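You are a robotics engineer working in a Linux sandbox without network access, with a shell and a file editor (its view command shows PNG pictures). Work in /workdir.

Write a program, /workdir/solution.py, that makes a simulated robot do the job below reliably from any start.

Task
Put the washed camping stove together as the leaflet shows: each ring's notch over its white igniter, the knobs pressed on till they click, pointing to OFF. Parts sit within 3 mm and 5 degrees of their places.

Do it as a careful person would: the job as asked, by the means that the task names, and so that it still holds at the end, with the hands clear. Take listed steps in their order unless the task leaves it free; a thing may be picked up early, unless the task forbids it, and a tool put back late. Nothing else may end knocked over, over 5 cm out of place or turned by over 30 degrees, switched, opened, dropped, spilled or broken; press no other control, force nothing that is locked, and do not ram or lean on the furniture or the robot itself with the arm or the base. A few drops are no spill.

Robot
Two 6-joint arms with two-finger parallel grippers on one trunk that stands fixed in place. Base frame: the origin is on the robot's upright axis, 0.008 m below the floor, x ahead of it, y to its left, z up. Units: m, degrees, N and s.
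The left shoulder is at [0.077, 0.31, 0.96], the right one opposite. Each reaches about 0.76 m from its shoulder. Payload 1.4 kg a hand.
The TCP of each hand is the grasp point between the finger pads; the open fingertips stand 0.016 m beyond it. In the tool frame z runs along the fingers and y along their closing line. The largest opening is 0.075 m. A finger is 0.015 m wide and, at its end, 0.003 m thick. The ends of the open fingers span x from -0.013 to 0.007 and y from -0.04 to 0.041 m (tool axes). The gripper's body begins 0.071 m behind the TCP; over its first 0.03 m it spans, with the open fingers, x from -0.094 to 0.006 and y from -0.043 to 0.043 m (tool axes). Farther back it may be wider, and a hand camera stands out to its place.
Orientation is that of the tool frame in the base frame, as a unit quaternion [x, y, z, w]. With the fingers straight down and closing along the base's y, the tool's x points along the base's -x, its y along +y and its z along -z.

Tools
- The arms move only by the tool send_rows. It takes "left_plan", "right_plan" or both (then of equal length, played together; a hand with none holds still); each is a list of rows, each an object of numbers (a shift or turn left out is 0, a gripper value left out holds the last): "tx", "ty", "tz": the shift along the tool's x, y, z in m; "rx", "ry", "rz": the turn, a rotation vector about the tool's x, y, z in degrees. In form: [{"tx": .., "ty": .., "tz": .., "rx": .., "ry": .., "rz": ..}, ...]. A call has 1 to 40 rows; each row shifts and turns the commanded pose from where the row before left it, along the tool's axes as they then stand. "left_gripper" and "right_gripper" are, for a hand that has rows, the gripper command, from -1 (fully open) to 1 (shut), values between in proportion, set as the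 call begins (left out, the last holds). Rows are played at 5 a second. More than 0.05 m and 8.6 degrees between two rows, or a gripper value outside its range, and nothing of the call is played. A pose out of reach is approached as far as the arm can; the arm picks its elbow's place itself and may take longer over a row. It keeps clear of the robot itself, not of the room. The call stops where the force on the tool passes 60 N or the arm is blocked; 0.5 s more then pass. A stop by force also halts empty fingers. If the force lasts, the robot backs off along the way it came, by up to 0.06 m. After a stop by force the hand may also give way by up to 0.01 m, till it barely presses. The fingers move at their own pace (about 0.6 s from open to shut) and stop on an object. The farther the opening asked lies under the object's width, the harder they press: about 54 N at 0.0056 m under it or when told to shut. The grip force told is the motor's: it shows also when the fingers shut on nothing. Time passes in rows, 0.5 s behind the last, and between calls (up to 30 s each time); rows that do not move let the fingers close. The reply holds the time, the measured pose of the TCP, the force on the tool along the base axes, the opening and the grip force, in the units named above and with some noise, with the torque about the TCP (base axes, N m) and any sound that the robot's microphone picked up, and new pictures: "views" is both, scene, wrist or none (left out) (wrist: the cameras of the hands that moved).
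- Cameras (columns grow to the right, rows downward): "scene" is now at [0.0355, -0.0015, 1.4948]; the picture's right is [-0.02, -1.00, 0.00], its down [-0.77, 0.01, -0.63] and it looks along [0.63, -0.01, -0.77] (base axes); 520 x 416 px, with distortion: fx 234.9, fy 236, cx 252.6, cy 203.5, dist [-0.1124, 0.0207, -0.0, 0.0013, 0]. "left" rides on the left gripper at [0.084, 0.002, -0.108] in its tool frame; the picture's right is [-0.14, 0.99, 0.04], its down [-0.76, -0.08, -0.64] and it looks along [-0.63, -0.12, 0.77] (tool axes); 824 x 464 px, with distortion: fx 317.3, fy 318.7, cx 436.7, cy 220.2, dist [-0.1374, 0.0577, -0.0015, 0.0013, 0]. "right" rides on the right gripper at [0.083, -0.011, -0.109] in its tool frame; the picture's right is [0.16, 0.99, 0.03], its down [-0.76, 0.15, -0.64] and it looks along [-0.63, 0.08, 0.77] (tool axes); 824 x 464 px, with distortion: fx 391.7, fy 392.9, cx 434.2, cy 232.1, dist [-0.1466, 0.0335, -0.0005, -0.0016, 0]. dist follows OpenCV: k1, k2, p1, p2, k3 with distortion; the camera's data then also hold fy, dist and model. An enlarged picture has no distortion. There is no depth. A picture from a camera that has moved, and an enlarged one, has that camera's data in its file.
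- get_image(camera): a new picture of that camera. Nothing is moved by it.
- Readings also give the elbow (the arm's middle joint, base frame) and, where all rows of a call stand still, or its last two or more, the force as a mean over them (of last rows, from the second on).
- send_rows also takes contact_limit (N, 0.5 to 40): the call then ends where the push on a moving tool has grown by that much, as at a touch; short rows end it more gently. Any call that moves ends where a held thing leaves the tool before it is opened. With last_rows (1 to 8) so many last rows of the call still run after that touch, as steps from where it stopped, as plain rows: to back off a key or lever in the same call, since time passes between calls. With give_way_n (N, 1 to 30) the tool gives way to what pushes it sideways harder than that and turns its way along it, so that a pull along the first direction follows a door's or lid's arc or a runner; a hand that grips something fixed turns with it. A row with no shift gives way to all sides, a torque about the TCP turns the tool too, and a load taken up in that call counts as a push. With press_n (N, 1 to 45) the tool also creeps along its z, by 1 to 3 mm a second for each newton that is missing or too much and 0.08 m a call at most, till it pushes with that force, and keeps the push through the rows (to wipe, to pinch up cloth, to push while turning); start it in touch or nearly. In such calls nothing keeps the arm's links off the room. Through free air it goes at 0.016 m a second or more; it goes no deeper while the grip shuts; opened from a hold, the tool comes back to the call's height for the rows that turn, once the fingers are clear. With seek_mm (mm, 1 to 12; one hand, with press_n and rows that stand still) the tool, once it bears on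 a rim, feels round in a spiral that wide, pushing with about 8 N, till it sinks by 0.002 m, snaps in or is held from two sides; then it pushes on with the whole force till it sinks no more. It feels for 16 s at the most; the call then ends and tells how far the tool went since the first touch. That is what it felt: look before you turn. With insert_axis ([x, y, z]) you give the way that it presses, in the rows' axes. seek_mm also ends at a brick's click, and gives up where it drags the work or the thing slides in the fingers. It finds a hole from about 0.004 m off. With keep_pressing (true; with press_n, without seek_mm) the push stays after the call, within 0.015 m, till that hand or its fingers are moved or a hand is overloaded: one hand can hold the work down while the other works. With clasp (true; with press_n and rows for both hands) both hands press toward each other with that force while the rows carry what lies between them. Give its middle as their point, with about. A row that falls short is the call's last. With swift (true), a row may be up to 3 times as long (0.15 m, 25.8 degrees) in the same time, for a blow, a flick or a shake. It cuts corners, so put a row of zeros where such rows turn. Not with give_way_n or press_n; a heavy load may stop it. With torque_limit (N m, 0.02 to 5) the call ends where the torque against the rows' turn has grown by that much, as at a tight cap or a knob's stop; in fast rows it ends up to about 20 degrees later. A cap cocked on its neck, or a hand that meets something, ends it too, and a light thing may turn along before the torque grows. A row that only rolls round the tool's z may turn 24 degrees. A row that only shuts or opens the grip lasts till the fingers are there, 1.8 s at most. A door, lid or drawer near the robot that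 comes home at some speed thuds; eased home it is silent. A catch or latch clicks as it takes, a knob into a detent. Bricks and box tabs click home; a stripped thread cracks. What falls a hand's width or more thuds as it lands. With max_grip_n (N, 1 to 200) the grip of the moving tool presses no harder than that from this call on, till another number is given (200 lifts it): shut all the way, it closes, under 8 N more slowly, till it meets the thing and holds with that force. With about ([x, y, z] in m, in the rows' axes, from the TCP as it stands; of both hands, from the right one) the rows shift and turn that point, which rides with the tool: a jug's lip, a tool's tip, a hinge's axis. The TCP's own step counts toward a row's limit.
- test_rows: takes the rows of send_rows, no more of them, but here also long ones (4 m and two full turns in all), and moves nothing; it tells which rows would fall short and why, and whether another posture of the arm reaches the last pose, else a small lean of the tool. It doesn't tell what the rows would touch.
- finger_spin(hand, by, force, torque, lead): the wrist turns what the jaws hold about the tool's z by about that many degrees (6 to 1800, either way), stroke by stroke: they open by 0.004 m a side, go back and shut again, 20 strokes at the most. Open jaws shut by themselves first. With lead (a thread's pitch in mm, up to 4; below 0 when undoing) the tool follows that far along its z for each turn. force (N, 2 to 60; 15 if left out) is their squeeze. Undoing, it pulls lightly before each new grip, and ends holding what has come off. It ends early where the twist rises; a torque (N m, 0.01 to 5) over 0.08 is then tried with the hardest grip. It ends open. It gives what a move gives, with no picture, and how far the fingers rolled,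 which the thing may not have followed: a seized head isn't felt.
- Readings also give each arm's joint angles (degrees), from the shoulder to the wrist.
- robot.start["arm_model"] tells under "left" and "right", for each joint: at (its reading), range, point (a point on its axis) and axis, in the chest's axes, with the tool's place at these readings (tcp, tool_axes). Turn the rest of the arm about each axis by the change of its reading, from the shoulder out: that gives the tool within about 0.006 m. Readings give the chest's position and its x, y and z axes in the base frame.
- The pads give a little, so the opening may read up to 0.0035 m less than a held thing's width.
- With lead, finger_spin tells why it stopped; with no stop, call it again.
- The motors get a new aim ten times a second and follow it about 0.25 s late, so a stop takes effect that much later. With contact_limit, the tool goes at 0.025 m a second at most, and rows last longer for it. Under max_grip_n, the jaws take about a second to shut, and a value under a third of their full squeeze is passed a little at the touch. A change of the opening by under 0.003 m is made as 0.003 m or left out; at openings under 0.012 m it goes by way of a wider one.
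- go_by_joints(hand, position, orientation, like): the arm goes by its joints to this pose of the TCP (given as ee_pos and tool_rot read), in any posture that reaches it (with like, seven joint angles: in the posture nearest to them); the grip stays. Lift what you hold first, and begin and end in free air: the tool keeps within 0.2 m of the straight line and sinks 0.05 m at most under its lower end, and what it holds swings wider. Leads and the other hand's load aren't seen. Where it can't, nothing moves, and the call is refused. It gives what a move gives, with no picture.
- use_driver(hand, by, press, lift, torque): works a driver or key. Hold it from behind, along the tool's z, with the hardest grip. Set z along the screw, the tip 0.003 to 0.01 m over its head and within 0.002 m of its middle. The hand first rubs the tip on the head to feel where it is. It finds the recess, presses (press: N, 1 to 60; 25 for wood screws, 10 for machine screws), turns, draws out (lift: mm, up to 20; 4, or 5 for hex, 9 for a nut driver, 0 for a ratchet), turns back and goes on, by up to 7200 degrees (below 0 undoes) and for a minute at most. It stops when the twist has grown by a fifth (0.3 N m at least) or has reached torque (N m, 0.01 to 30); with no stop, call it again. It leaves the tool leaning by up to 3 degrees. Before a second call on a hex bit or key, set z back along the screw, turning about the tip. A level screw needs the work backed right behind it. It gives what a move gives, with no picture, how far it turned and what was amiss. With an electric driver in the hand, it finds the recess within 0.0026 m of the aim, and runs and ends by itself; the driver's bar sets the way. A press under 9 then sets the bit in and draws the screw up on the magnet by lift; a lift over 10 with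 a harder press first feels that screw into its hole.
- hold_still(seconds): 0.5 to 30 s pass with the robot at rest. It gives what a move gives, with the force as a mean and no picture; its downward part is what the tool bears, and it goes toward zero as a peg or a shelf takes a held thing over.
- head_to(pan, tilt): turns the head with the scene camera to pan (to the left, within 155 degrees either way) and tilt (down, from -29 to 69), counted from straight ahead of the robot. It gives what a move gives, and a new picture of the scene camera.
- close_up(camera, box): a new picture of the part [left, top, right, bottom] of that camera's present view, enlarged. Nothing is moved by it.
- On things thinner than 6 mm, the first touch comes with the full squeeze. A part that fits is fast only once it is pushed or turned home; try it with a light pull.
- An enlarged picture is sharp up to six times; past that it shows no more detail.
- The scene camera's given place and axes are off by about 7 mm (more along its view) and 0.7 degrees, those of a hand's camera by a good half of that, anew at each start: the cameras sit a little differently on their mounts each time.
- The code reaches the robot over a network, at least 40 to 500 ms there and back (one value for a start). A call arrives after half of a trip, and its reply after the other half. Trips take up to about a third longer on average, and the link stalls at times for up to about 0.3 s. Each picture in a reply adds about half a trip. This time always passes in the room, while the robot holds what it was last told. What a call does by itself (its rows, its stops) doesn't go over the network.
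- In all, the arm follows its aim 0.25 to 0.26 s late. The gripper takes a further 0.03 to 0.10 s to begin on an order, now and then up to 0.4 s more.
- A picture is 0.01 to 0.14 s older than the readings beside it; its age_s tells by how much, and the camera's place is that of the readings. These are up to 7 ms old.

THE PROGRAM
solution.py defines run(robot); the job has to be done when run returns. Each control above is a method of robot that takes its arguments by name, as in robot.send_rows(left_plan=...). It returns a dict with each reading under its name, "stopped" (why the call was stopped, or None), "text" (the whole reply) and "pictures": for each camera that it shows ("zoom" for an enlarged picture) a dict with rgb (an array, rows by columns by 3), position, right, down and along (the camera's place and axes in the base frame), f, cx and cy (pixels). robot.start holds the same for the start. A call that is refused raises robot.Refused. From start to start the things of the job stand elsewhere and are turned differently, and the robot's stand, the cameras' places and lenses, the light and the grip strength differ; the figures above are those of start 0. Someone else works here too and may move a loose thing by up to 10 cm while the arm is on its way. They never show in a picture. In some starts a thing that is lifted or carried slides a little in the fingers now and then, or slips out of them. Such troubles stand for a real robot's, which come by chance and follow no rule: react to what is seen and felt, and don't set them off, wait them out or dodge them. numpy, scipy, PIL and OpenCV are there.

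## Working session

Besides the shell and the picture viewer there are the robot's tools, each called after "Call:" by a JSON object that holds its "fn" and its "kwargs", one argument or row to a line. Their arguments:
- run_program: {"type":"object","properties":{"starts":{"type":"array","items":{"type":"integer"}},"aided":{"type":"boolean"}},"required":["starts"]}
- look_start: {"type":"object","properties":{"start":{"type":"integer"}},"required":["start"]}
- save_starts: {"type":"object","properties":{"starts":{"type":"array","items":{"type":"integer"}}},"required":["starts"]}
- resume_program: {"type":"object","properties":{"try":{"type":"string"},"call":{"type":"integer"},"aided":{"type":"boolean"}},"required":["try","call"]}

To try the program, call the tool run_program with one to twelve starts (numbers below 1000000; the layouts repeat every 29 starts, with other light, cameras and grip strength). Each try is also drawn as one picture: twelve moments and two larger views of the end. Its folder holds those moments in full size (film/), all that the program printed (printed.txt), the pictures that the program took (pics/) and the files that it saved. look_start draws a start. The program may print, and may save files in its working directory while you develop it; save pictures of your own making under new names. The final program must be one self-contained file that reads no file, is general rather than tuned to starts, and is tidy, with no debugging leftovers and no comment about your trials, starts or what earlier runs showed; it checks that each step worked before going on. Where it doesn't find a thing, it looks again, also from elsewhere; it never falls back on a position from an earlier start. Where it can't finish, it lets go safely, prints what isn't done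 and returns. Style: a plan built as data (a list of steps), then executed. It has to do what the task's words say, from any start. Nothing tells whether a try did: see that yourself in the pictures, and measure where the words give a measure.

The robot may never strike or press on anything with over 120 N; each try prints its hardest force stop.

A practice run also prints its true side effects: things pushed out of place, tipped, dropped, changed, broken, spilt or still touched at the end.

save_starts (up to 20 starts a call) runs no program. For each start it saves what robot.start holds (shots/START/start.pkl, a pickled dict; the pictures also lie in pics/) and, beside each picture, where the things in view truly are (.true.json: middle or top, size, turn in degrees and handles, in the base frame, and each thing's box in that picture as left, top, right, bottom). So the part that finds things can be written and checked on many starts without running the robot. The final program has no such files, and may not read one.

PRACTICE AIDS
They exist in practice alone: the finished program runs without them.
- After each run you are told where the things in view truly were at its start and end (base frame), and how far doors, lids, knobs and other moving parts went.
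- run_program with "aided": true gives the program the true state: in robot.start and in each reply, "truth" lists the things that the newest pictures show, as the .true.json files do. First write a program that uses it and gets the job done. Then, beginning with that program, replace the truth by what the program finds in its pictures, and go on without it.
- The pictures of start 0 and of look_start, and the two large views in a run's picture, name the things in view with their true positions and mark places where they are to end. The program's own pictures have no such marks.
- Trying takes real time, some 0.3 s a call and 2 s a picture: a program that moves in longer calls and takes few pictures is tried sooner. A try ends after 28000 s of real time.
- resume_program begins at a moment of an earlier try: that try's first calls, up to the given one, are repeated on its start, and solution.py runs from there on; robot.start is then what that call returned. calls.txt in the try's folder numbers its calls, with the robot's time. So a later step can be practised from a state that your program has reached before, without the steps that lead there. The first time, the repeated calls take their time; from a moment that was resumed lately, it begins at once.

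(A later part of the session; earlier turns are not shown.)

```bash
cd /workdir && cat src/d_vision.py src/e_kinematics.py src/f_world.py
```

```text
# ---------------------------------------------------------------- vision

class View:
    """One picture. told is the camera's pose as the robot reports it, pose the best known one."""

    def __init__(self, picture):
        self.rgb = picture["rgb"]
        self.size = np.array(self.rgb.shape[1::-1])
        self.focal = np.array([picture["f"], picture.get("fy", picture["f"])])
        self.middle = np.array([picture["cx"], picture["cy"]])
        self.dist = picture.get("dist", np.zeros(5))
        axes = Rotation.from_matrix(np.c_[picture["right"], picture["down"], picture["along"]])
        self.told = self.pose = frame(axes.as_matrix(), picture["position"])
        self.cache = {}

    @property
    def eye(self):
        return self.pose[:3, 3]

    def project(self, points):
        local = (points - self.eye) @ self.pose[:3, :3]
        depth = np.maximum(local[..., 2], 1e-4)
        x, y = local[..., 0] / depth, local[..., 1] / depth
        k1, k2, p1, p2, k3 = self.dist
        r = np.minimum(x * x + y * y, 3.5)
        gain = 1 + r * (k1 + r * (k2 + r * k3)) + 2 * np.clip(p1 * y + p2 * x, -0.1, 0.1)
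        return np.stack([x * gain + p2 * r, y * gain + p1 * r], -1) * self.focal + self.middle

    def holds(self, pixels, border=3):
        return ((pixels > border) & (pixels < self.size - 1 - border)).all(-1)

    def pixel_size(self, points):
        return np.maximum((points - self.eye) @ self.pose[:3, 2], 0.02) / self.focal[0]

    def relief(self, tint, blur):
        """The brightness less its soft shadows, and the direction of its gradient, fading out where that is weak."""
        if (tint, blur) not in self.cache:
            grey = self.rgb.astype(np.float32) @ np.array(tint, np.float32)
            grey, soft = (cv2.GaussianBlur(grey, (0, 0), size) for size in (blur, 3 * blur))
            slopes = np.dstack(np.gradient(grey - 0.8 * soft)[::-1])
            slopes /= np.hypot(norm(slopes, axis=2), (grey + 30) / (28 * blur))[..., None]
            self.cache[tint, blur] = grey - 0.8 * soft, slopes
        return self.cache[tint, blur]


def sample(image, pixels, method=cv2.INTER_LINEAR):
    return cv2.remap(image, np.clip(pixels, -9, 9999).astype(np.float32), None, method)


def in_sight(points, eye, screens):
    free = np.ones(len(points), bool)
    for screen, place in screens:
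        free &= ~screen.hides(apply(inv(place), points), apply(inv(place), eye), 1.2 * MM)
    return free


def visible_edges(shape, pose, eye, screens):
    """Middles and runs (darker side on the left) of the edges that no screen hides, in the shape's frame."""
    shown, sign = shape.seen_from(apply(inv(pose), eye))
    points, runs = shape.edges[shown, :3], shape.edges[shown, 3:6] * sign[:, None]
    free = in_sight(apply(pose, points), eye, screens)
    return points[free], runs[free]


def drawn(view, pose, points, runs):
    """Edges in a picture: their pixels, their normals toward the light side, and their lengths."""
    pixels = view.project(apply(pose, points))
    along = (view.project(apply(pose, points + runs / 10)) - pixels) * 10
    return pixels, unit(along)[:, ::-1] * [-1, 1], norm(along, axis=1)


def grid(reach, step, axes):
    ticks = np.arange(-round(reach / step), round(reach / step) + 1) * step
    return np.array(list(itertools.product(ticks, repeat=len(axes)))) @ axes


def shifts(reach, step, axes=np.eye(3)[:2]):
    return frame(origin=grid(reach, step, axes))


def turns(reach, step, centre):
    return frame(rotation(grid(reach, step, np.eye(3))), centre) @ frame(origin=-centre)


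def match(view, shape, poses, moves, grain, screens=(), keep=1):
    """Try each move on each pose of the shape; (score, pose) of every pose's best few, the best first."""
    results = []
    for pose in poses:
        points, runs = visible_edges(shape, pose, view.eye, screens)
        pixels, normals, lengths = drawn(view, pose, points, runs)
        used = np.flatnonzero(view.holds(pixels))
        used = used[::1 + len(used) // 300]
        if len(used) < 12:
            continue
        points = apply(pose, points[used])
        blur = max(0.75, round(2 * grain / np.median(view.pixel_size(points))) / 2)
        weights = np.minimum(lengths[used], 4 * blur)
        moved = points @ moves[:, :3, :3].transpose(0, 2, 1) + moves[:, None, :3, 3]
        slopes = sample(view.relief(shape.tint, blur)[1], view.project(moved))
        scores = dot(slopes, normals[used]) @ weights / weights.sum()
        results += [(scores[i], moves[i] @ pose) for i in np.argsort(-scores)[:keep]]
    return sorted(results, key=lambda result: -result[0])


def nearest_steps(grey, pixels, normals, lengths, reach):
    """Along each normal, the strongest nearby step from dark to light: its pixel and its steepness."""
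    ticks = np.arange(-reach - 1, reach + 1.01, 0.5)
    across = pixels[:, None] + normals[:, None] * ticks[:, None]
    along = (normals[:, ::-1] * [1, -1] * np.minimum(lengths, 8)[:, None])[:, None]
    profile = sum(sample(grey, across + along * share, cv2.INTER_CUBIC) for share in (-0.25, 0, 0.25)) / 3
    slope = profile[:, 2:] - profile[:, :-2]
    before, here, after, ticks = slope[:, :-2], slope[:, 1:-1], slope[:, 2:], ticks[2:-2]
    peaks = np.where((here >= before) & (here > after), here, 0)
    best = np.arange(len(pixels)), (peaks * np.exp(-(ticks / reach) ** 2)).argmax(1)
    bend = np.minimum(before[best] - 2 * here[best] + after[best], -1e-6)
    shift = ticks[best[1]] + np.clip((before[best] - after[best]) / bend, -1, 1) / 4
    return pixels + normals * shift[:, None], peaks[best]


@dataclass
class Fit:
    pose: np.ndarray
    share: float = 0.0       # of the edges that should show, those found in place
    count: int = 0
    quality: float = 0.0     # the share, lessened where the picture's edges run another way
    doubt: np.ndarray = field(default_factory=lambda: np.eye(6))


def fit(views, shape, guess, spread, reaches, screens=(), about=None, start=None):
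    """Lay a shape's edges on those of pictures taken from one place.

    spread is how far the guess may be off along and round the axes of the frame `about`
    (by default upright at the guess); reaches are the search widths of the rounds, in metres.
    """
    about = frame(origin=guess[:3, 3]) if about is None else about
    prior = np.diag(np.asarray(spread, float) ** -2)
    step = np.zeros(6) if start is None else offset(np.eye(4), inv(about) @ start @ inv(guess) @ about)
    result = Fit(guess)

    def moved(by):
        return about @ nudged(np.eye(4), by) @ inv(about) @ guess

    for reach in reaches:
        pose = moved(step)
        points, runs = visible_edges(shape, pose, views[0].eye, screens)
        seen, facts = [], []
        for view in views:
            pixels, normals, lengths = drawn(view, pose, points, runs)
            used = view.holds(pixels, 5)
            if used.sum() < 4:
                continue
            pixel = view.pixel_size(apply(pose, points[used]))
            width = max(2, round(reach / np.median(pixel)))
            found, steepness = nearest_steps(view.relief(shape.tint, 0.75)[0], pixels[used], normals[used],
                                             lengths[used], width)
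            seen.append((view, points[used], found, normals[used]))
            facts.append(np.c_[np.minimum(lengths[used] / 3, 1), steepness > 1.7,
                               np.hypot(0.25, 0.1 * MM / pixel), np.full(len(found), width)])
        if not seen:
            return Fit(guess)
        weight, sharp, noise, width = np.vstack(facts).T

        def misses(by):
            place = moved(by)
            return np.concatenate([dot(view.project(apply(place, where)) - found, normals)
                                   for view, where, found, normals in seen], -1)

        for narrowing in (2, 4, 6, 8):
            miss = misses(step)
            slope = (misses(step + np.eye(6) * 1e-6) - miss) * 1e6
            trust = weight * sharp / noise ** 2 / (1 + (miss / np.maximum(2 * noise, width / narrowing)) ** 2) ** 2
            doubt = inv(slope * trust @ slope.T / 4 + prior)
            step = step - doubt @ (slope * trust @ miss / 4 + prior @ step)
        good = sharp * (abs(misses(step)) < 3 * noise)
        result = Fit(moved(step), good @ weight / weight.sum(), int(good @ weight), 0.0, doubt)
    agreement = np.concatenate([dot(sample(view.relief(shape.tint, 0.75)[1], found[None])[0], normals)
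                                for view, _, found, normals in seen])
    result.quality = (good * np.maximum(agreement, 0)) @ weight / weight.sum()
    return result


class TopView:
    """Pictures laid out on a level plane, as seen from above."""

    CORNER, CELL, CELLS = np.array([0.14, -0.9]), 1.6 * MM, (510, 1150)

    def __init__(self, views, height):
        self.height = height
        points = self.place(np.dstack(np.indices(self.CELLS)))
        self.rgb = np.zeros((*self.CELLS, 3), np.float32)
        self.known = np.zeros(self.CELLS, bool)
        for view in views:
            pixels = view.project(points)
            inside = view.holds(pixels)
            self.rgb[inside] = sample(view.rgb, pixels)[inside]
            self.known |= inside

    def place(self, cells):
        flat = self.CORNER + cells * self.CELL
        return np.concatenate([flat, np.full_like(flat[..., :1], self.height)], -1)

    def cell(self, point):
        return tuple(np.round((point[:2] - self.CORNER) / self.CELL).astype(int))

    def at(self, image, points):
        return sample(image, ((points[..., :2] - self.CORNER) / self.CELL)[None, :, ::-1])[0]

    def blurred(self, image, size):
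        return cv2.GaussianBlur(image, (0, 0), size / self.CELL)

    def disc(self, size):
        return cv2.getStructuringElement(cv2.MORPH_ELLIPSE, (int(size / self.CELL) | 1,) * 2)

    def peaks(self, image, apart, least, most):
        """Places of the highest local maxima that lie some way apart."""
        cells = np.argwhere((image >= cv2.dilate(image, self.disc(apart))) & (image > least) & self.known)
        chosen = []
        for point in self.place(cells[np.argsort(-image[tuple(cells.T)])]):
            if len(chosen) < most and all(norm(point - other) > apart for other in chosen):
                chosen.append(point)
        return chosen


def stove_guesses(views, height):
    """(pose, scale) at which the red dots on the stove's top would explain small red spots."""
    top = TopView(views, height)
    red = top.blurred((top.rgb[..., 0] - top.rgb[..., 1]) / (top.rgb.sum(2) + 60), 1.2 * MM)
    rim = top.disc(22 * MM)
    rim[1:-1, 1:-1] &= 1 - cv2.erode(rim, np.ones((3, 3)))[1:-1, 1:-1]
    spots = red - cv2.dilate(red, rim)
    nearby = np.clip(cv2.dilate(spots, top.disc(10 * MM)), 0, 0.08)
    dots = np.array([[bay + x, y, 0] for bay in BAYS for x, y, _ in DOTS]) * MM
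    guesses = []
    for left, right in itertools.permutations(top.peaks(spots, 15 * MM, 0.03, 40), 2):
        scale = norm(right - left) / (BAYS[2] * MM)
        if 0.8 < scale < 1.25:
            for first in (0, 2):
                pose = upright(left, np.arctan2(*(right - left)[1::-1])) @ frame(origin=-dots[first] * scale)
                guesses.append((top.at(nearby, apply(pose, dots * scale)).sum(), pose, scale))
    return [guess[1:] for guess in sorted(guesses, key=lambda guess: -guess[0])[:4]]
# ---------------------------------------------------------------- kinematics

SIDES = {"left": 1, "right": -1}
SHOULDER, SHOULDER_OUT = np.array([0.06, 0.3, 0.96]), 0.02
UPPER_ARM, FOREARM, FOREARM_BEND, WRIST_LINK = 0.264, np.hypot(0.245, 0.06), np.arctan2(0.06, 0.245), 0.074
WRIST = np.array([-0.044, 0.0, -0.1663])
JOINT_LIMITS = np.array([[-110, -80, 34, -86, -82, -113], [110, 110, 160, 86, 82, 113]]) * DEG
STIFFNESS = np.array([80, 80, 80, 10, 10, 10])    # of the joints, in N m a radian
BACKLASH = 0.11 * DEG


def tool_pose(origin, yaw, lean):
    """Fingers pointing down, swung by lean toward the heading yaw, with a level closing line."""
    return upright(origin, yaw) @ frame(rotation((0, np.pi - lean, 0)))


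class Posture:
    """An arm's joint angles, axes and pivots for any array of tool poses."""

    def __init__(self, side, poses):
        self.poses = poses
        shoulder = SHOULDER * [1, side, 1]
        wrist = poses[..., :3, 3] + poses[..., :3, :3] @ WRIST
        out = unit((wrist - shoulder) * [1, 1, 0])
        across, fingers = np.cross(UP, out), poses[..., :3, 2]
        link = unit(fingers - dot(fingers, across)[..., None] * across)
        root, end = shoulder + SHOULDER_OUT * out, wrist - WRIST_LINK * link
        span = end - root
        bend = np.arccos(np.clip((dot(span, span) - UPPER_ARM ** 2 - FOREARM ** 2) / (2 * UPPER_ARM * FOREARM), -1, 1))
        lift = (np.arctan2(dot(span, out), span[..., 2])
                - np.arctan2(FOREARM * np.sin(bend), UPPER_ARM + FOREARM * np.cos(bend)))
        elbow = root + UPPER_ARM * (np.sin(lift)[..., None] * out + np.cos(lift)[..., None] * UP)
        self.angles = np.stack([
            np.arctan2(out[..., 1], out[..., 0]), lift, bend + FOREARM_BEND,
            wrapped(np.arctan2(dot(link, out), link[..., 2]) - lift - bend - FOREARM_BEND),
            np.arcsin(dot(fingers, across)),
            np.arctan2(dot(poses[..., :3, 0], across), dot(poses[..., :3, 1], across))], -1)
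        self.axes = np.stack([UP + 0 * out, across, across, across, np.cross(link, across), fingers], -2)
        self.pivots = np.stack([shoulder + 0 * out, root, elbow, end, wrist, wrist], -2)
        self.leeway = np.minimum(self.angles - JOINT_LIMITS[0], JOINT_LIMITS[1] - self.angles).min(-1)

    def straining(self, force, point):
        """The commands under which the soft joints, in these postures, exert a force at a point of the tool."""
        levers = apply(self.poses, [point]) - self.pivots
        strains = dot(np.cross(levers, force), self.axes) / STIFFNESS
        moves = frame(rotation(self.axes * strains[..., None]), self.pivots) @ frame(origin=-self.pivots)
        return functools.reduce(np.matmul, np.moveaxis(moves, -3, 0)) @ self.poses

    def error_terms(self):
        """How each unknown of a Calibration shifts and turns the tool: one row of six for each."""
        tcp, axes = self.poses[..., None, :3, 3], self.poses[..., :3, :3].swapaxes(-1, -2)
        eye = np.broadcast_to(np.eye(3), axes.shape)
        joints = np.concatenate([np.cross(self.axes, tcp - self.pivots), self.axes], -1)
        weight = self.pivots[..., 5:, :] + 0.06 * axes[..., 2:, :]
        sag = -joints * np.cross(self.axes, weight - self.pivots)[..., 2:]
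        base = np.block([[eye, 0 * eye], [np.cross(eye, tcp - self.pivots[..., :1, :]), eye]])
        tool = np.block([[axes, 0 * eye], [0 * eye, axes]])
        return np.concatenate([joints, base[..., :3, :], joints, sag, base, tool], -2)


class Calibration:
    """A Kalman filter for how far an arm's tool truly lies from its reading.

    Its unknowns are passing errors (joints, position) that fade as the arm moves on, and lasting
    ones: joint offsets, sag under gravity, and the mountings of the arm and of the tool.
    """

    SPREAD = np.r_[[0.001] * 6, [0.0006] * 3, [0.007] * 3, [0.04] * 3, [0.02] * 3, [0.12] * 3,
                   [0.012] * 3, [0.018] * 3, [0.0006] * 3, [0.003] * 3]
    PASSING = np.arange(len(SPREAD)) < 9

    def __init__(self, side):
        self.side = side
        self.errors = np.zeros(len(self.SPREAD))
        self.doubt = np.diag(self.SPREAD ** 2)

    def correction(self, poses, play=0.0):
        terms = Posture(self.side, poses).error_terms()
        return self.errors @ terms + play * terms[..., 0, :]

    def true_pose(self, reading, play=0.0):
        return nudged(reading, self.correction(reading, play))

    def reading_for(self, poses):
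        readings = poses
        for _ in range(3):
            readings = nudged(poses, -self.correction(readings))
        return readings

    def fade(self, distance):
        keep = np.where(self.PASSING, np.exp(-distance / 0.15), 1)
        self.errors = self.errors * keep
        self.doubt = self.doubt * np.outer(keep, keep) + np.diag((1 - keep ** 2) * self.SPREAD ** 2)

    def learn(self, reading, play, seen, noise):
        """Take in one measured tool pose, an unlikely one as a passing error; returns how unlikely it was."""
        terms = Posture(self.side, reading).error_terms()
        miss = offset(reading, seen) - self.correction(reading, play)
        surprise = miss @ inv(terms.T @ self.doubt @ terms + noise) @ miss
        self.doubt = self.doubt + np.diag(self.PASSING * self.SPREAD ** 2) * max(surprise - 20, 0) / 10
        scatter = terms.T @ self.doubt @ terms + noise
        gain = self.doubt @ terms @ inv(scatter)
        self.errors = self.errors + gain @ miss
        self.doubt = self.doubt - gain @ scatter @ gain.T
        return surprise
# ---------------------------------------------------------------- what is known of the table

KINDS = ("ring", "cap", "support", "knob")
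HEIGHT = {"ring": RING_TOP, "cap": 11, "support": 44.2, "knob": 25}
WEIGHT = {"ring": 0.3, "cap": 0.6, "support": 3.0, "knob": 0.2}    # roughly, in newtons
SYMMETRY = {"ring": 1, "cap": 24, "support": 4, "knob": 1}
SEAT_LEVEL = {"ring": BURNER_TOP - RING_SPIGOT, "cap": BURNER_TOP - RING_SPIGOT + RING_TOP - CAP_SPIGOT - 0.8,
              "support": -WELL_DEPTH, "knob": COLLAR_TOP}


@dataclass(eq=False)
class Part:
    kind: str
    size: str = ""
    pose: np.ndarray = None
    bay: int = None          # where on the stove it sits; None while it is loose
    tries: int = 0           # at getting it there

    def __str__(self):
        return f"{self.size} {self.kind}".strip()

    @property
    def radius(self):
        return {"support": 64.5, "knob": 18}.get(self.kind) or RING_RADIUS[self.size] + 2 * (self.kind == "cap")

    @property
    def outline(self):
        rim = circle(self.radius, 32)
        return rim * self.radius / abs(rim).max(1, keepdims=True) if self.kind == "support" else rim[::2]


@functools.lru_cache(maxsize=None)
def shape_of(kind, size, scale):
    maker = {"stove": stove_shape, "ring": ring_shape, "cap": cap_shape, "support": support_shape, "knob": knob_shape}
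    return (maker[kind](size) if size else maker[kind]()).scaled(scale)


@dataclass
class World:
    stove: np.ndarray
    scale: float
    sizes: tuple             # of the burners, from left to right
    parts: list = field(default_factory=list)
    extent: np.ndarray = None    # points that are known to lie over the table

    @property
    def mm(self):
        """The length of one nominal millimetre."""
        return self.scale * MM

    @property
    def table(self):
        return self.stove[2, 3] - STOVE_HEIGHT * self.mm

    def shape(self, part=None):
        return shape_of(part.kind, part.size, self.scale) if part else shape_of("stove", self.sizes, self.scale)

    def on_stove(self, *point):
        return self.stove @ frame(origin=np.array(point) * self.mm)

    def seat(self, kind, bay):
        return self.on_stove(BAYS[bay], SPINDLE_Y if kind == "knob" else BURNER_Y, SEAT_LEVEL[kind])

    def move_stove(self, pose):
        for part in self.parts:
            if part.bay is not None:
                part.pose = pose @ inv(self.stove) @ part.pose
        self.stove = pose

    def floor(self, points):
        """The height of the table, the stove's top or a burner's well under each point."""
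        x, y, _ = np.moveaxis(apply(inv(self.stove), points) / self.mm, -1, 0)
        in_well = (abs(wrapped(x, BAYS[2])) < WELL_HALF) & (abs(y - BURNER_Y) < WELL_HALF)
        on_top = (abs(x) < STOVE_HALF[0]) & (abs(y) < STOVE_HALF[1])
        return self.table + on_top * (STOVE_HEIGHT - in_well * WELL_DEPTH) * self.mm

    def empty_bays(self, kind):
        return [bay for bay in range(len(BAYS)) if not any((part.kind, part.bay) == (kind, bay) for part in self.parts)]

    def is_covered(self, part):
        return part.kind == "ring" and part.bay is not None and part.bay not in self.empty_bays("cap")

    def is_seated(self, part, bay):
        miss = inv(self.seat(part.kind, bay)) @ part.pose
        turn = 0 if part.kind == "cap" else wrapped(yaw_of(miss), 2 * np.pi / SYMMETRY[part.kind])
        return norm(miss[:2, 3]) < 2.8 * MM and abs(miss[2, 3]) < 1.6 * MM and tilt_of(miss) < 3 * DEG and abs(turn) < 4 * DEG

    def screens(self, thing=None):
        """All that can hide a part, or the stove."""
        others = [(self.shape(part), part.pose) for part in self.parts if part is not thing]
        return others + [(self.shape(), self.stove)] * (thing is not None)

    def obstacles(self, moving):
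        """Upright boxes with round corners: pose of the top, half sizes without the rounding, its radius."""
        boxes = [(self.stove, STOVE_HALF, 0), (self.on_stove(0, STOVE_HALF[1] + 110, 220), (260, 100), 0)]
        for x, size in zip(BAYS, self.sizes):
            boxes += [(self.on_stove(x, BURNER_Y, BURNER_TOP), (0, 0), RING_RADIUS[size] + 1),
                      (self.on_stove(x, BURNER_Y, IGNITER_TOP), (0, 0), RING_RADIUS[size] - 2),
                      (self.on_stove(x, SPINDLE_Y, SPINDLE_TOP), (0, 0), 4)]
        for part in self.parts:
            if part is not moving:
                square = part.radius * (part.kind == "support")
                top = np.r_[level(part.outline, 0), level(part.outline, HEIGHT[part.kind])] * self.mm
                top = apply(part.pose, top)
                boxes.append((upright([*top.mean(0)[:2], top[:, 2].max()], yaw_of(part.pose)),
                              (square, square), part.radius - square))
        return boxes

    def gaps(self, points, moving=None):
        """How far each point is from the table and from all on it but the moving part."""
        gaps = points[..., 2] - self.table
        for top, half, radius in self.obstacles(moving):
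            local = apply(inv(top), points)
            aside = norm(np.maximum(abs(local[..., :2]) - np.multiply(half, self.mm), 0), axis=-1)
            gaps = np.minimum(gaps, np.maximum(aside - radius * self.mm - 2 * MM, local[..., 2]))
        return gaps

    def is_free(self, place):
        return self.gaps(place[:3, 3] + UP * 4 * MM) > 2 * MM
```

```bash
cd /workdir && cat src/g_planning.py
```

```text
# ---------------------------------------------------------------- planning

LEANS = np.array([-10, 0, 10, 15, 20, 27, 34, 40, 45, 50, 55, 60, 65]) * DEG
STOP_COST = 4            # of putting a part down on its way, against the awkwardness of a grip
SWING_ROOM = 26          # millimetres between the open fingers and a bar that lies askew to them
HOVER = 30 * MM          # a held part waits this far over the place where it is to stand


@dataclass
class Grip:
    pose: np.ndarray         # of the tool, in the part's frame
    lean: float
    width: float
    opening: float
    cost: float


def pinch(point, heading, lean):
    """The tool pose whose fingertips reach down to a point and close on the upright line through it."""
    lowest = np.array([6.8 if lean >= 0 else -5.0, 0, 15.7]) * MM
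    behind = 6 * MM * (np.cos(2 * lean) if lean >= 0 else -1)
    return upright(point, heading) @ tool_pose((-behind, 0, 0), 0, lean) @ frame(origin=-lowest)


def grips_for(part, mm):
    """Every way to pinch an upright part, up to its symmetry."""
    around = np.arange(24) * 15
    # headings, distance short of the part's axis, height of the fingertips, width, cost
    styles = {"ring": [(around[abs(wrapped(around, 180)) >= 30], 0, RING_SPIGOT + 3, 2 * part.radius, 0)],
              "cap": [([0], 0, 2, 2 * part.radius, 0)],
              "knob": [([90, 270], 0, 14, 12, 0), (around, 0, 2.5, 2 * part.radius, 1.5)],
              "support": [([0], short, 31, 7.5, cost) for short, cost in ((41, 0), (50, 0.4), (POST, 0.8))]}
    grips = []
    for (headings, short, height, width, cost), lean in itertools.product(styles[part.kind], LEANS):
        pose = pinch((-short * mm, 0, height * mm), 0, lean)
        cost += ((lean - 10 * DEG) / (30 * DEG)) ** 2
        plays = ((12, 0), (5, 2)) + ((SWING_ROOM, 0.3),) * (short == POST)
        grips += [Grip(upright((0, 0, 0), heading * DEG) @ pose, lean, width * mm, width * mm + play * MM, cost + extra)
                  for heading in headings for play, extra in plays]
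    return grips


@functools.lru_cache(maxsize=None)
def hand_balls(opening):
    """Middles and radii of balls that stand for the fingers, the gripper's body and the camera."""
    sections, half, balls = np.array(FINGER_SECTIONS), opening / MM / 2, []
    for z in (15.7, 7, -2, -11, -19, -27, -35, -44, -53, -66):
        _, back, front, inner, outer = (np.interp(z, sections[:, 0], column) for column in sections.T)
        balls += [(x, side * (half + y), z, (15.7 - z) / 25)
                  for x, y in ((back, outer), (front, inner), (front, outer)) for side in (1, -1)]
    balls += [(x, y, z, 16) for x in (-84, -4) for y in (-33, 0, 33) for z in (-72, -100)]
    balls += [(40, 0, -125, 18)] + [(x, y, z, 15) for x, z in ((77, -114), (91, -130)) for y in (-15, 15)]
    balls = np.array(balls) * MM
    return balls[:, :3], balls[:, 3]


def hand_gaps(world, poses, opening, moving=None):
    middles, radii = hand_balls(round(opening, 3))
    return (world.gaps(apply(poses, middles), moving) - radii).min(-1)


def grip_costs(world, arm, part, grips, places):
    """For the part at each place and each grip, how awkward that is for the arm; inf if it can't be done."""
    poses = places[..., None, :, :] @ np.array([grip.pose for grip in grips])
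    openings = np.array([grip.opening for grip in grips])
    costs = np.full(poses.shape[:-2], np.inf)
    hopeful = Posture(arm.side, poses).leeway > 0
    for opening in set(openings):
        chosen = hopeful & (openings == opening)
        if chosen.any():
            tools = poses[chosen]
            leeway = np.minimum(arm.leeway(tools), arm.leeway(raised(tools, HOVER)))
            gap, gap_above = (hand_gaps(world, raised(tools, lift), opening, part) for lift in (0, 10 * MM))
            awkward = np.exp(-abs(leeway) / (6 * DEG)) + 2 * np.exp(-abs(gap_above) / (4 * MM))
            costs[chosen] = np.where((leeway > 0) & (gap > 0), awkward, np.inf)
    return costs + [grip.cost for grip in grips]


def swung_places(world, part):
    """(cost, place) of a pan support that closing fingers would swing round one of its posts."""
    post, options = frame(origin=(-POST * world.mm, 0, 0)), []
    for quarter, swing in itertools.product(range(4), (-35, -25, -15, 15, 25, 35)):
        place = part.pose @ upright((0, 0, 0), quarter * np.pi / 2) @ post @ upright((0, 0, 0), swing * DEG) @ inv(post)
        if world.gaps(apply(place, level(part.outline, 5) * world.mm), part).min() > 0:
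            options.append((6 + abs(swing) / 10, place))
    return options


def resting_places(world, part):
    """Free places on the table, amid the other things, where the part can be put down and taken anew."""
    things = [apply(other.pose, level(other.outline * world.mm, 0)) for other in world.parts]
    hull = ConvexHull(np.vstack([world.extent] + things)[:, :2]).equations
    spots = apply(world.on_stove(0, 0, -STOVE_HEIGHT), grid(0.6, 0.02, np.eye(3)[:2]))
    reach = norm(part.outline, axis=1).max() * world.mm
    spots = spots[(spots[:, :2] @ hull[:, :2].T + hull[:, 2]).max(1) < -reach]
    rim = level(np.r_[circle(reach + 12 * MM, 24), circle(reach / 2, 8)], 5 * MM)
    spots = spots[world.gaps(spots[:, None] + rim, part).min(1) > 0]
    room = (world.gaps(spots[:, None] + rim * [1.6, 1.6, 1], part) > 0).mean(1)
    chosen = []
    for spot in spots[np.argsort(norm(spots - [0.35, 0, world.table], axis=1) - room)]:
        if len(chosen) < 14 and all(norm(spot - other) > 0.07 for other in chosen):
            chosen.append(spot)
    yaws = np.arange(0, 360 / SYMMETRY[part.kind], 30) * DEG
    return np.array([upright(spot, yaw) for spot in chosen for yaw in yaws]).reshape(-1, 4, 4)


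@dataclass
class Leg:
    """One carry: the arm takes the part, seen as at `source`, by this grip and stands it at `goal`."""
    arm: object
    grip: Grip
    source: np.ndarray
    goal: np.ndarray
    last: bool


def next_leg(world, arms, part, seat):
    """The first carry on the easiest way to the seat, with stops to change hands or grips where needed."""
    grips, count = grips_for(part, world.mm), SYMMETRY[part.kind]
    alike = upright((0, 0, 0), np.arange(count) * 2 * np.pi / count)

    def costs_at(places):
        return np.concatenate([grip_costs(world, arm, part, grips, places) for arm in arms], -1)

    options = [(0, part.pose @ turn) for turn in alike] + (swung_places(world, part) if part.kind == "support" else [])
    extra, sources = map(np.array, zip(*options))
    leans, widths, openings = np.array([(grip.lean, grip.width, grip.opening) for grip in grips] * len(arms)).T
    variety = np.random.default_rng(part.tries).random(len(leans)) * min(part.tries, 3)
    taking = costs_at(sources) + extra[:, None] + variety
    taking[np.ix_(extra > 0, openings < SWING_ROOM * MM)] = np.inf
    goals = [seat @ alike]
    standing = [costs_at(goals[0])]
    if part.kind == "knob":    # it is pressed on by its bar, and the arm presses best with its fingers steep
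        standing[0] += np.where(widths > part.radius * world.mm, np.inf, (leans / (24 * DEG)) ** 4)
    if (taking.min(0) + standing[0].min(0)).min() > STOP_COST + 2:
        goals += [place @ alike for place in resting_places(world, part)]
        standing += [costs_at(places) for places in goals[1:]]
    easiest = np.min(standing, 1)
    between = np.array([(row + easiest).min(1) for row in easiest]) + STOP_COST
    onward = np.r_[0, np.full(len(goals) - 1, np.inf)]
    for _ in range(3):
        onward = np.minimum(onward, (between + onward).min(1))
    totals = taking.min(0) + easiest + onward[:, None]
    stop, choice = np.unravel_index(totals.argmin(), totals.shape)
    if np.isinf(totals[stop, choice]):
        return None
    return Leg(arms[choice // len(grips)], grips[choice % len(grips)], sources[taking[:, choice].argmin()],
               goals[stop][standing[stop][:, choice].argmin()], stop == 0)


def sweep(side, start, goal):
    """Closely spaced tool poses that swing round the shoulder from one pose to another."""
    ends, shoulder = np.array([start, goal]), SHOULDER * [1, side, 0]
    swings = Posture(side, ends).angles[:, 0]
    local = inv(upright(shoulder, swings)) @ ends
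    headings = np.arctan2(-local[:, 0, 1], local[:, 1, 1])
    leans = inv(upright(local[:, :3, 3], headings)) @ local
    values = np.c_[swings, headings, local[:, :3, 3], [np.zeros(6), offset(*leans)]]
    turn = abs(np.diff(swings + headings)[0]) + norm(values[1, 5:])
    values = np.linspace(*values, 2 + int(max(norm(goal[:3, 3] - start[:3, 3]) / 0.025, turn / (7 * DEG))))
    return upright(shoulder, values[:, 0]) @ upright(values[:, 2:5], values[:, 1]) @ nudged(leans[0], values[:, 5:])


def clear_path(world, arm, goal, opening):
    """A way for the hand and what it holds, no higher than the things below it call for."""
    path = sweep(arm.side, arm.pose, goal)
    inward = unit((SHOULDER * [1, arm.side, 0] - path[:, :3, 3]) * [1, 1, 0])
    lifts, pulls = np.arange(25) * 0.01, np.arange(16) * 0.008
    poses = frame(origin=lifts[:, None, None, None] * UP + pulls[:, None, None] * inward) @ path
    leeway = np.minimum(Posture(arm.side, poses).leeway, 0)
    poses = np.take_along_axis(poses, leeway.argmax(1)[:, None, :, None, None], 1)[:, 0]
    gaps = hand_gaps(world, poses, opening, arm.load)
    if arm.load:
        foot = level(np.r_[arm.load.outline, arm.load.outline / 2], 0) * world.mm
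        gaps = np.minimum(gaps, world.gaps(apply(poses @ arm.hold, foot), arm.load).min(-1))
    steps = np.arange(len(path)) * 6 * MM
    wanted = np.minimum(np.minimum(gaps[0, 0] + steps, gaps[0, -1] + steps[::-1]), 0.025 if arm.load else 0.05)
    needed = lifts[np.minimum(gaps, wanted).argmax(0)]
    tops = maximum_filter1d(np.where(needed > 0, path[:, 2, 3] + needed, 0), 3)
    tops = np.minimum(np.maximum.accumulate(tops), np.maximum.accumulate(tops[::-1])[::-1])
    chosen = np.clip(np.round((tops - path[:, 2, 3]) / lifts[1]), 0, len(lifts) - 1).astype(int)
    return np.r_[poses[chosen, np.arange(len(path))], [goal]]


def viewpoints(world, arm, count=6):
    """Tool poses, well apart in every joint, from which the hand's camera sees the stove."""
    poses = []
    for x, lean, swing, span in itertools.product((-170, -85, 0, 85, 170), (5, 20, 35), (-45, 0, 45), (0.22, 0.28, 0.34)):
        target = world.on_stove(x, -30, 0)[:3, 3]
        heading = np.arctan2(*(target - SHOULDER * [1, arm.side, 1])[1::-1])
        pose = tool_pose((0, 0, 0), heading + swing * DEG, lean * DEG)
        poses.append(frame(pose[:3, :3], target - apply(pose @ arm.mount, span * unit(np.array([0, -0.25, 1])))))
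    poses = np.array(poses)
    poses = poses[(Posture(arm.side, poses).leeway > 8 * DEG) & (poses[:, 2, 3] > world.stove[2, 3] + 0.09)]
    angles, chosen = Posture(arm.side, poses).angles * [3, 2, 1, 1, 1, 0.5], [poses[:, 2, 3].argmax()]
    while len(chosen) < count:
        chosen.append(norm(angles[:, None] - angles[chosen], axis=2).min(1).argmax())
    return poses[chosen]


def lookouts(world, arm):
    """Tool poses from which the hand's camera overlooks its side of the table, and behind things."""
    shoulder = upright(SHOULDER * [1, arm.side, 0], arm.side * np.array([25, -5, -35]) * DEG)
    return [swing @ tool_pose((out, 0, world.table + 0.26), 0, lean * DEG)
            for swing in shoulder for out, lean in ((0.27, 0), (0.5, 22))]
```

```bash
cd /workdir && cat src/h_survey.py src/i_arm.py
```

```text
# ---------------------------------------------------------------- looking over the table

FINE = np.array([2.5, 1.2, 0.8, 0.8]) * MM
ROUGH_YAWS = {"ring": range(0, 20, 4), "cap": [0], "knob": range(0, 360, 20), "support": [-3, 0, 3]}
NEAR_YAWS = {"ring": range(-6, 7, 2), "cap": [0], "knob": [-10, 0, 10], "support": [-3, 0, 3]}
EVERY_YAW = {"ring": range(0, 360, 2), "cap": [0], "knob": range(0, 360, 10), "support": range(-45, 45, 3)}


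def take_picture(robot, camera, box=None):
    if box is None:
        return View(robot.get_image(camera=camera)["pictures"][camera])
    return View(robot.close_up(camera=camera, box=[int(edge) for edge in box])["pictures"]["zoom"])


def spun(pose, degrees):
    return pose @ upright((0, 0, 0), np.asarray(degrees) * DEG)


class Look:
    """What a camera sees from one place: a whole picture, and enlarged ones as they are needed."""

    def __init__(self, camera):
        self.camera = camera
        self.whole = camera.picture()
        self.tiles, self.details = [], []

    def enlarged(self, pixel, zoom):
        size = np.round(self.whole.size / zoom)
        corner = np.round(np.clip(pixel - size / 2, 0, self.whole.size - size))
        return self.camera.picture(np.r_[corner, corner + size])

    @property
    def views(self):
        return [self.whole, *self.tiles]

    def best_view(self, point):
        """The tile that has the point farthest from its border, else the whole picture."""
        def room(view):
            pixel = view.project(point)
            return 20 if view is self.whole else min(*pixel, *(view.size - pixel))
        return max(self.views, key=room)

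    def detail(self, point, radius):
        """A picture that shows a ball round the point as sharply as is of use."""
        for view in self.details:
            if view.holds(view.project(point), radius / view.pixel_size(point)):
                return view
        pixel = self.whole.pixel_size(point)
        zoom = min(self.whole.size[1] * pixel / (2 * radius), pixel / (0.1 * MM), 6)
        if zoom < 1.3:
            return self.whole
        self.details.append(self.enlarged(self.whole.project(point), zoom))
        return self.details[-1]


class Head:
    """The scene camera."""

    def __init__(self, robot):
        self.robot, self.aim = robot, None
        self.tilt_error, self.eye = np.eye(4), None

    def picture(self, box=None):
        view = take_picture(self.robot, "scene", box)
        view.pose = view.told @ self.tilt_error
        return view

    def look(self, aim, height):
        """A look with three tiles along the band of the table that the arms can reach."""
        if aim != self.aim:
            self.robot.head_to(pan=aim[0], tilt=aim[1])
            self.aim = aim
        look = Look(self)
        row = look.whole.project(apply(upright((0, 0, height), aim[0] * DEG), (0.52, 0, 0)))[1]
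        look.tiles = [look.enlarged((column, row), 2.7) for column in np.linspace(0, look.whole.size[0], 3)]
        return look


def find_stove(look, height):
    """The world with just the stove in it, if the head's look shows it."""
    spread, found = [0.02] * 3 + [0.02, 0.02, 0.1], []
    for pose, scale in stove_guesses(look.views, height):
        for sizes in itertools.permutations(RING_RADIUS):
            result = fit(look.tiles, shape_of("stove", sizes, scale), pose, spread, np.array([6, 4, 2, 2]) * MM)
            found.append((result.share * (result.count > 120), World(result.pose, scale, sizes)))
        if max(share for share, _ in found) > 0.8:
            break
    share, world = max(found, key=lambda pair: pair[0], default=(0, None))
    trace("found", share, world and world.sizes, result)  #DEV
    if share < 0.6:
        return None
    views = [look.detail(world.on_stove(x, 0, 0)[:3, 3], 0.17) for x in (-120, 120)]
    world.stove = fit(views, world.shape(), world.stove, spread, np.array([3, 2, 1]) * MM).pose
    return world


def follow_stove(look, world):
    """Keep up with the stove if it has slid over the table; tells whether the head's look shows it."""
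    def fit_from(pose):
        return fit(look.tiles, world.shape(), pose, [0.02, 0.02, 1e-5, 1e-5, 1e-5, 0.1],
                   np.array([6, 4, 2, 2]) * MM, world.screens())

    best = fit_from(world.stove)
    if best.share < 0.75:
        fits = [fit_from(pose) for pose, _ in stove_guesses(look.views, world.stove[2, 3])]
        best = max(fits + [best], key=lambda result: result.count)
    trace("follow", best, offset(world.stove, best.pose))  #DEV
    if best.share > 0.5 and distance(world.stove, best.pose) > 1.2 * MM:
        world.move_stove(best.pose)
    return best.share > 0.5


def part_spots(views, height, mm):
    """Where on a level plane things stand out from their ground: square frames, and blobs."""
    top = TopView(views, height + 6 * mm)
    ground = cv2.medianBlur(top.rgb.astype(np.uint8), int(0.14 / top.CELL) | 1).astype(np.float32)
    odd = np.minimum(norm(top.rgb - ground, axis=2) / (norm(ground, axis=2) + 30), 0.6)
    dark = np.clip(1 - (top.rgb.sum(2) + 30) / (ground.sum(2) + 30), 0, 0.6)
    cells = (np.dstack(np.indices((141, 141))) - 70) * top.CELL / mm
    yaws, squares = np.arange(0, 90, 4) * DEG, []
    for yaw in yaws:
        ring = abs(abs(cells @ rotation(UP * yaw)[:2, :2]).max(2) - 61)
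        bars, beside = ring < 4, (ring > 7) & (ring < 14)
        squares.append(cv2.filter2D(dark, -1, (bars / bars.sum() - beside / beside.sum()).astype(np.float32)))
    best_yaw = yaws[np.argmax(squares, 0)]
    frames = [upright([*point[:2], height], best_yaw[top.cell(point)])
              for point in top.peaks(np.max(squares, 0), 0.05, 0.15, 10)]
    blobs = top.peaks(top.blurred(odd, 11 * mm) - top.blurred(odd, 25 * mm), 0.02, 0.035, 120)
    return frames, [upright([*point[:2], height]) for point in blobs]


def notch_bearing(view, ring, pose, mm, screens):
    """How many degrees round from a ring's -y its plain top face looks cut."""
    rims = np.vstack([level(circle(ring.radius - inset, 360), RING_TOP) for inset in (3.2, 4.2, 5.2)])
    points = apply(spun(pose, -90), rims * mm)
    colours = sample(view.rgb, view.project(points).reshape(3, 360, 2)).astype(float)
    usual = median_filter(colours, (1, 61, 1), mode="wrap")
    odd = np.minimum(norm(colours - usual, axis=2) / (norm(usual, axis=2) + 30), 0.2)
    odd *= in_sight(points, view.eye, screens).reshape(3, 360)
    return wrapped(uniform_filter1d(odd.mean(0), round(NOTCH / (ring.radius - 4.2) / DEG), mode="wrap").argmax(), 360)


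def best_of(fits):
    return max(fits, key=lambda result: result.quality, default=Fit(np.eye(4)))


def examine(world, view, part, guess, reach, yaws=NEAR_YAWS, rise=0.0, tilt=0.0, screens=()):
    """The best fit of a part that may be off a guess by some reach, rise and tilt, and turned by any of the yaws."""
    shape, screens = world.shape(part), [*screens, *world.screens(part)]
    step = max(reach / 6, 1.3 * view.pixel_size(guess[:3, 3]))
    spread = [5 * MM] * 2 + [rise + 0.3 * MM] + [tilt + 0.2 * DEG] * 2 + [1e-5 if part.kind == "cap" else 10 * DEG]

    def fit_from(pose):
        return fit([view], shape, pose, spread, FINE[part.kind == "ring":], screens, about=pose)

    tilts = frame(rotation(grid(tilt, 2 * step / (part.radius * world.mm), np.eye(3)[:2])))
    poses = (spun(guess, yaws[part.kind])[:, None] @ tilts).reshape(-1, 4, 4)
    moves = (shifts(reach, step)[:, None] @ shifts(rise, step, [UP])).reshape(-1, 4, 4)
    best = best_of(fit_from(pose) for _, pose in match(view, shape, poses, moves, step / 2.6, screens, keep=2)[:5])
    if part.kind == "ring" and best.quality > 0.4:
        bearing = notch_bearing(view, part, best.pose, world.mm, screens)
        if abs(bearing) > 7:
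            turned = best_of(map(fit_from, spun(best.pose, [bearing - 2, bearing + 2])))
            trace("notch", bearing, best, turned)  #DEV
            best = turned if turned.quality > best.quality - 0.05 else best
    return best


def find_parts(look, world, wanted, screens=()):
    """Move those of the wanted parts that a look shows on the table or on the stove into the world."""
    frames, blobs = [], []
    for height in (world.table, world.stove[2, 3]):
        for spots, found in zip((frames, blobs), part_spots(look.views, height, world.mm)):
            drops = [height - world.floor(spot[:3, 3]) for spot in found]
            spots += [raised(spot, -drop) for spot, drop in zip(found, drops) if abs(drop) < 0.01]
    for kind in ("support", "cap", "knob", "ring"):
        types = {part.size: part for part in wanted if part.kind == kind}
        spots = [*filter(world.is_free, frames if kind == "support" else blobs),
                 *(world.seat(kind, bay) for bay in world.empty_bays(kind))]
        leads = [(score, pose, part.size) for spot, part in itertools.product(spots, types.values())
                 for score, pose in match(look.best_view(spot[:3, 3]), world.shape(part), spun(spot, ROUGH_YAWS[kind]),
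                                          shifts(12 * MM, 1.5 * MM), 1 * MM, [*screens, *world.screens(part)])[:1]]
        for score, pose, size in sorted(leads, key=lambda lead: -lead[0])[:10]:
            part = next((part for part in wanted if (part.kind, part.size) == (kind, size)), None)
            if part and score > 0.25 and not any(norm(offset(other.pose, pose)[:3]) < 0.02 for other in world.parts):
                view = look.detail(pose[:3, 3], 1.7 * part.radius * world.mm)
                result = examine(world, view, part, pose, 2.5 * MM, EVERY_YAW, screens=screens)
                trace("lead", str(part), score, result)  #DEV
                if result.quality > 0.55:
                    part.pose = result.pose
                    wanted.remove(part)
                    world.parts.append(part)
# ---------------------------------------------------------------- an arm

WIDEST = 0.075
FINGERTIPS = np.array([0, 0, 0.015])
BEARING = 8 * MM         # a tool that stays this far above its command is held up by more than friction


class Setback(Exception):
    """A step did not work out; the job looks again and has another go."""


class Arm:
    def __init__(self, robot, name):
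        self.robot, self.name, self.side = robot, name, SIDES[name]
        self.calibration = Calibration(self.side)
        self.play = 0.0                  # of the shoulder's gear
        self.load = self.hold = None     # the part in the hand, and its pose in the tool frame
        self.weight = 0.0                # of that part
        self.sounds = []
        self.reading = self.command = self.read_pose(robot.start)
        self.told_mount = self.mount = inv(self.reading) @ View(robot.start["pictures"][name]).told
        self.rest = tool_pose((0.145, self.side * 0.535, 1.02), self.side * 70 * DEG, 0)
        self.note(robot.start)

    def read_pose(self, reply):
        return frame(Rotation.from_quat(reply[f"{self.name}_tool_rot"]).as_matrix(), reply[f"{self.name}_ee_pos"])

    def note(self, reply):
        self.track(self.read_pose(reply))
        self.width = reply[f"{self.name}_width"]
        self.force = np.array(reply[f"{self.name}_ft_force"])
        self.sounds += re.findall(r"\w+", str(reply.get("heard") or ""))

    def track(self, reading):
        before, after = Posture(self.side, np.array([self.reading, reading])).angles[:, 0]
        self.play = np.clip(self.play + before - after, -BACKLASH, BACKLASH)
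        self.calibration.fade(distance(self.reading, reading))
        self.reading = reading

    @property
    def pose(self):
        return self.calibration.true_pose(self.reading, self.play)

    def leeway(self, poses):
        """How far the joints stay from their limits, both as they truly stand and as they are read."""
        return np.minimum(*Posture(self.side, np.array([poses, self.calibration.reading_for(poses)])).leeway)

    def send(self, commands, opening=None, pace=0.03, pause=0):
        """Lead the commanded pose through the given ones, by at most `pace` a row."""
        rows = []
        for command in commands:
            step = offset(self.command, command)
            count = 1 + int(max(norm(step[:3]) / pace, norm(step[3:]) / (8 * DEG)))
            for _ in range(count):
                shift, turn = step.reshape(2, 3) / count @ self.command[:3, :3]
                rows.append(dict(zip(("tx", "ty", "tz", "rx", "ry", "rz"), [*shift.tolist(), *(turn / DEG).tolist()])))
                self.command = nudged(self.command, step / count)
        rows += [{}] * pause
        fingers = {} if opening is None else {f"{self.name}_gripper": float(max(1 - 2 * opening / WIDEST, -1))}
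        for first in range(0, len(rows), 40):
            reply = self.robot.send_rows(**{f"{self.name}_plan": rows[first:first + 40]}, **fingers)
            self.note(reply)
            trace("send", self, len(rows), fingers, reply)  #DEV
            if reply["stopped"]:
                self.command = self.reading
                raise Setback(f"the {self.name} arm {reply['stopped']}")
        return reply

    def carrying(self, readings, relief=0.0):
        """The commands that hold the tool at these readings under the weight of its load, less a relief."""
        if not self.load:
            return readings
        return Posture(self.side, readings).straining((self.weight - relief) * UP, self.hold[:3, 3])

    @property
    def lag(self):
        """How far the tool stays above the place where its command would hold it in free air."""
        return (self.carrying(self.reading) - self.command)[2, 3]

    def weigh(self, trust):
        """Correct the weight of a freely hanging load by how far the arm sags."""
        if self.load:
            give = (self.carrying(self.reading) - self.carrying(self.reading, 1.0))[2, 3]
            usual = WEIGHT[self.load.kind]
            self.weight = np.clip(self.weight - trust * self.lag / give, 0.4 * usual, 2 * usual)

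    def follow(self, path, opening=None, pace=0.03):
        self.send(self.carrying(self.calibration.reading_for(np.array(path))), opening, pace, pause=1)

    def rise(self, height):
        self.follow([self.pose, raised(self.pose, height)], pace=0.01)

    def settle(self, goal, tolerance, tries=6):
        """Work the soft joints toward a pose till the tool is over it; its height matters less."""
        for _ in range(tries):
            miss = offset(self.pose, goal)
            if norm(miss[:2]) < tolerance and abs(miss[2]) < 3 * MM and norm(miss[3:]) < 0.8 * DEG:
                break
            if distance(self.carrying(self.reading), self.command) > 0.05:
                raise Setback(f"something holds the {self.name} hand back")
            miss[2] *= abs(miss[2]) > 2 * MM
            self.send([nudged(self.command, miss)], pace=0.008)
            self.weigh(0.2)

    def lower(self, goal, stride):
        """Go down to a pose in strides, till the tool is there or bears on something; returns the height left."""
        miss = goal[:3, 3] - self.pose[:3, 3]
        for _ in range(20):
            if miss[2] > -0.8 * MM or self.lag > 2 * BEARING:
                break
            self.send([frame(origin=[*miss[:2], np.clip(miss[2], -stride, -2 * MM)]) @ self.command], pace=0.008)
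            before, miss = miss, goal[:3, 3] - self.pose[:3, 3]
            trace("down", offset(goal, self.pose), self.lag)  #DEV
            if miss[2] - before[2] < 0.7 * MM and (self.lag > BEARING or self.force[2] > 4):
                break
        return -miss[2]

    def pushing(self, force, reading):
        return Posture(self.side, reading).straining(force, FINGERTIPS)

    def press(self, force):
        """Push straight down on whatever the tool bears on; with no force, just relax."""
        self.send([self.pushing(-force * UP, self.reading)], pace=0.02)

    def rub(self, goal):
        """Circle over a pose with the load barely bearing, so that a part which rests on a rim drops in."""
        middle = frame(origin=(goal - self.pose)[:3, 3] * [1, 1, 0]) @ self.carrying(self.reading, 1.0)
        spiral = np.tile(level(circle(1, 8), 0), (3, 1)) * np.linspace(3 * MM, 7 * MM, 24)[:, None]
        self.send([middle, *frame(origin=spiral) @ middle, middle], pace=0.008)

    def drag(self, way):
        """Slide what the fingers hold along the table, pulling only as hard as it takes."""
        start, force, come = self.reading, 3.0, 0.0
        for _ in range(30):
            if come > norm(way) or force > 25:
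                break
            self.send([self.pushing(force * unit(way), frame(origin=come * unit(way)) @ start)], pace=0.008)
            before, come = come, (self.reading - start)[:3, 3] @ unit(way)
            force += np.clip(1 - (come - before) / (3 * MM), -1, 1) * 1.5
            trace("drag", force, come)  #DEV
        self.press(0)

    def set_fingers(self, opening):
        return self.send([], opening, pause=1)

    def picture(self, box=None):
        view = take_picture(self.robot, self.name, box)
        self.track(view.told @ inv(self.told_mount))
        view.pose = self.pose @ self.mount
        return view

    def fingers(self):
        return finger_shape(round(self.width, 3)), self.pose

    def find_fingers(self):
        """Learn how the camera sits on its bracket from where it sees the open fingers."""
        view, (shape, tool) = self.picture(), self.fingers()
        _, start = match(view, shape, [tool], shifts(12 * MM, 1.5 * MM, view.pose[:3, :2].T), 1.5 * MM)[0]
        result = fit([view], shape, tool, [4 * MM] * 3 + [0.003] * 3, np.array([4, 3, 2, 1, 1]) * MM,
                     about=view.pose, start=start)
        trace("fingers", self.name, result, offset(self.mount, inv(result.pose) @ view.pose))  #DEV
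        if result.share > 0.6:
            self.mount = inv(result.pose) @ view.pose
        return result.share > 0.6
```

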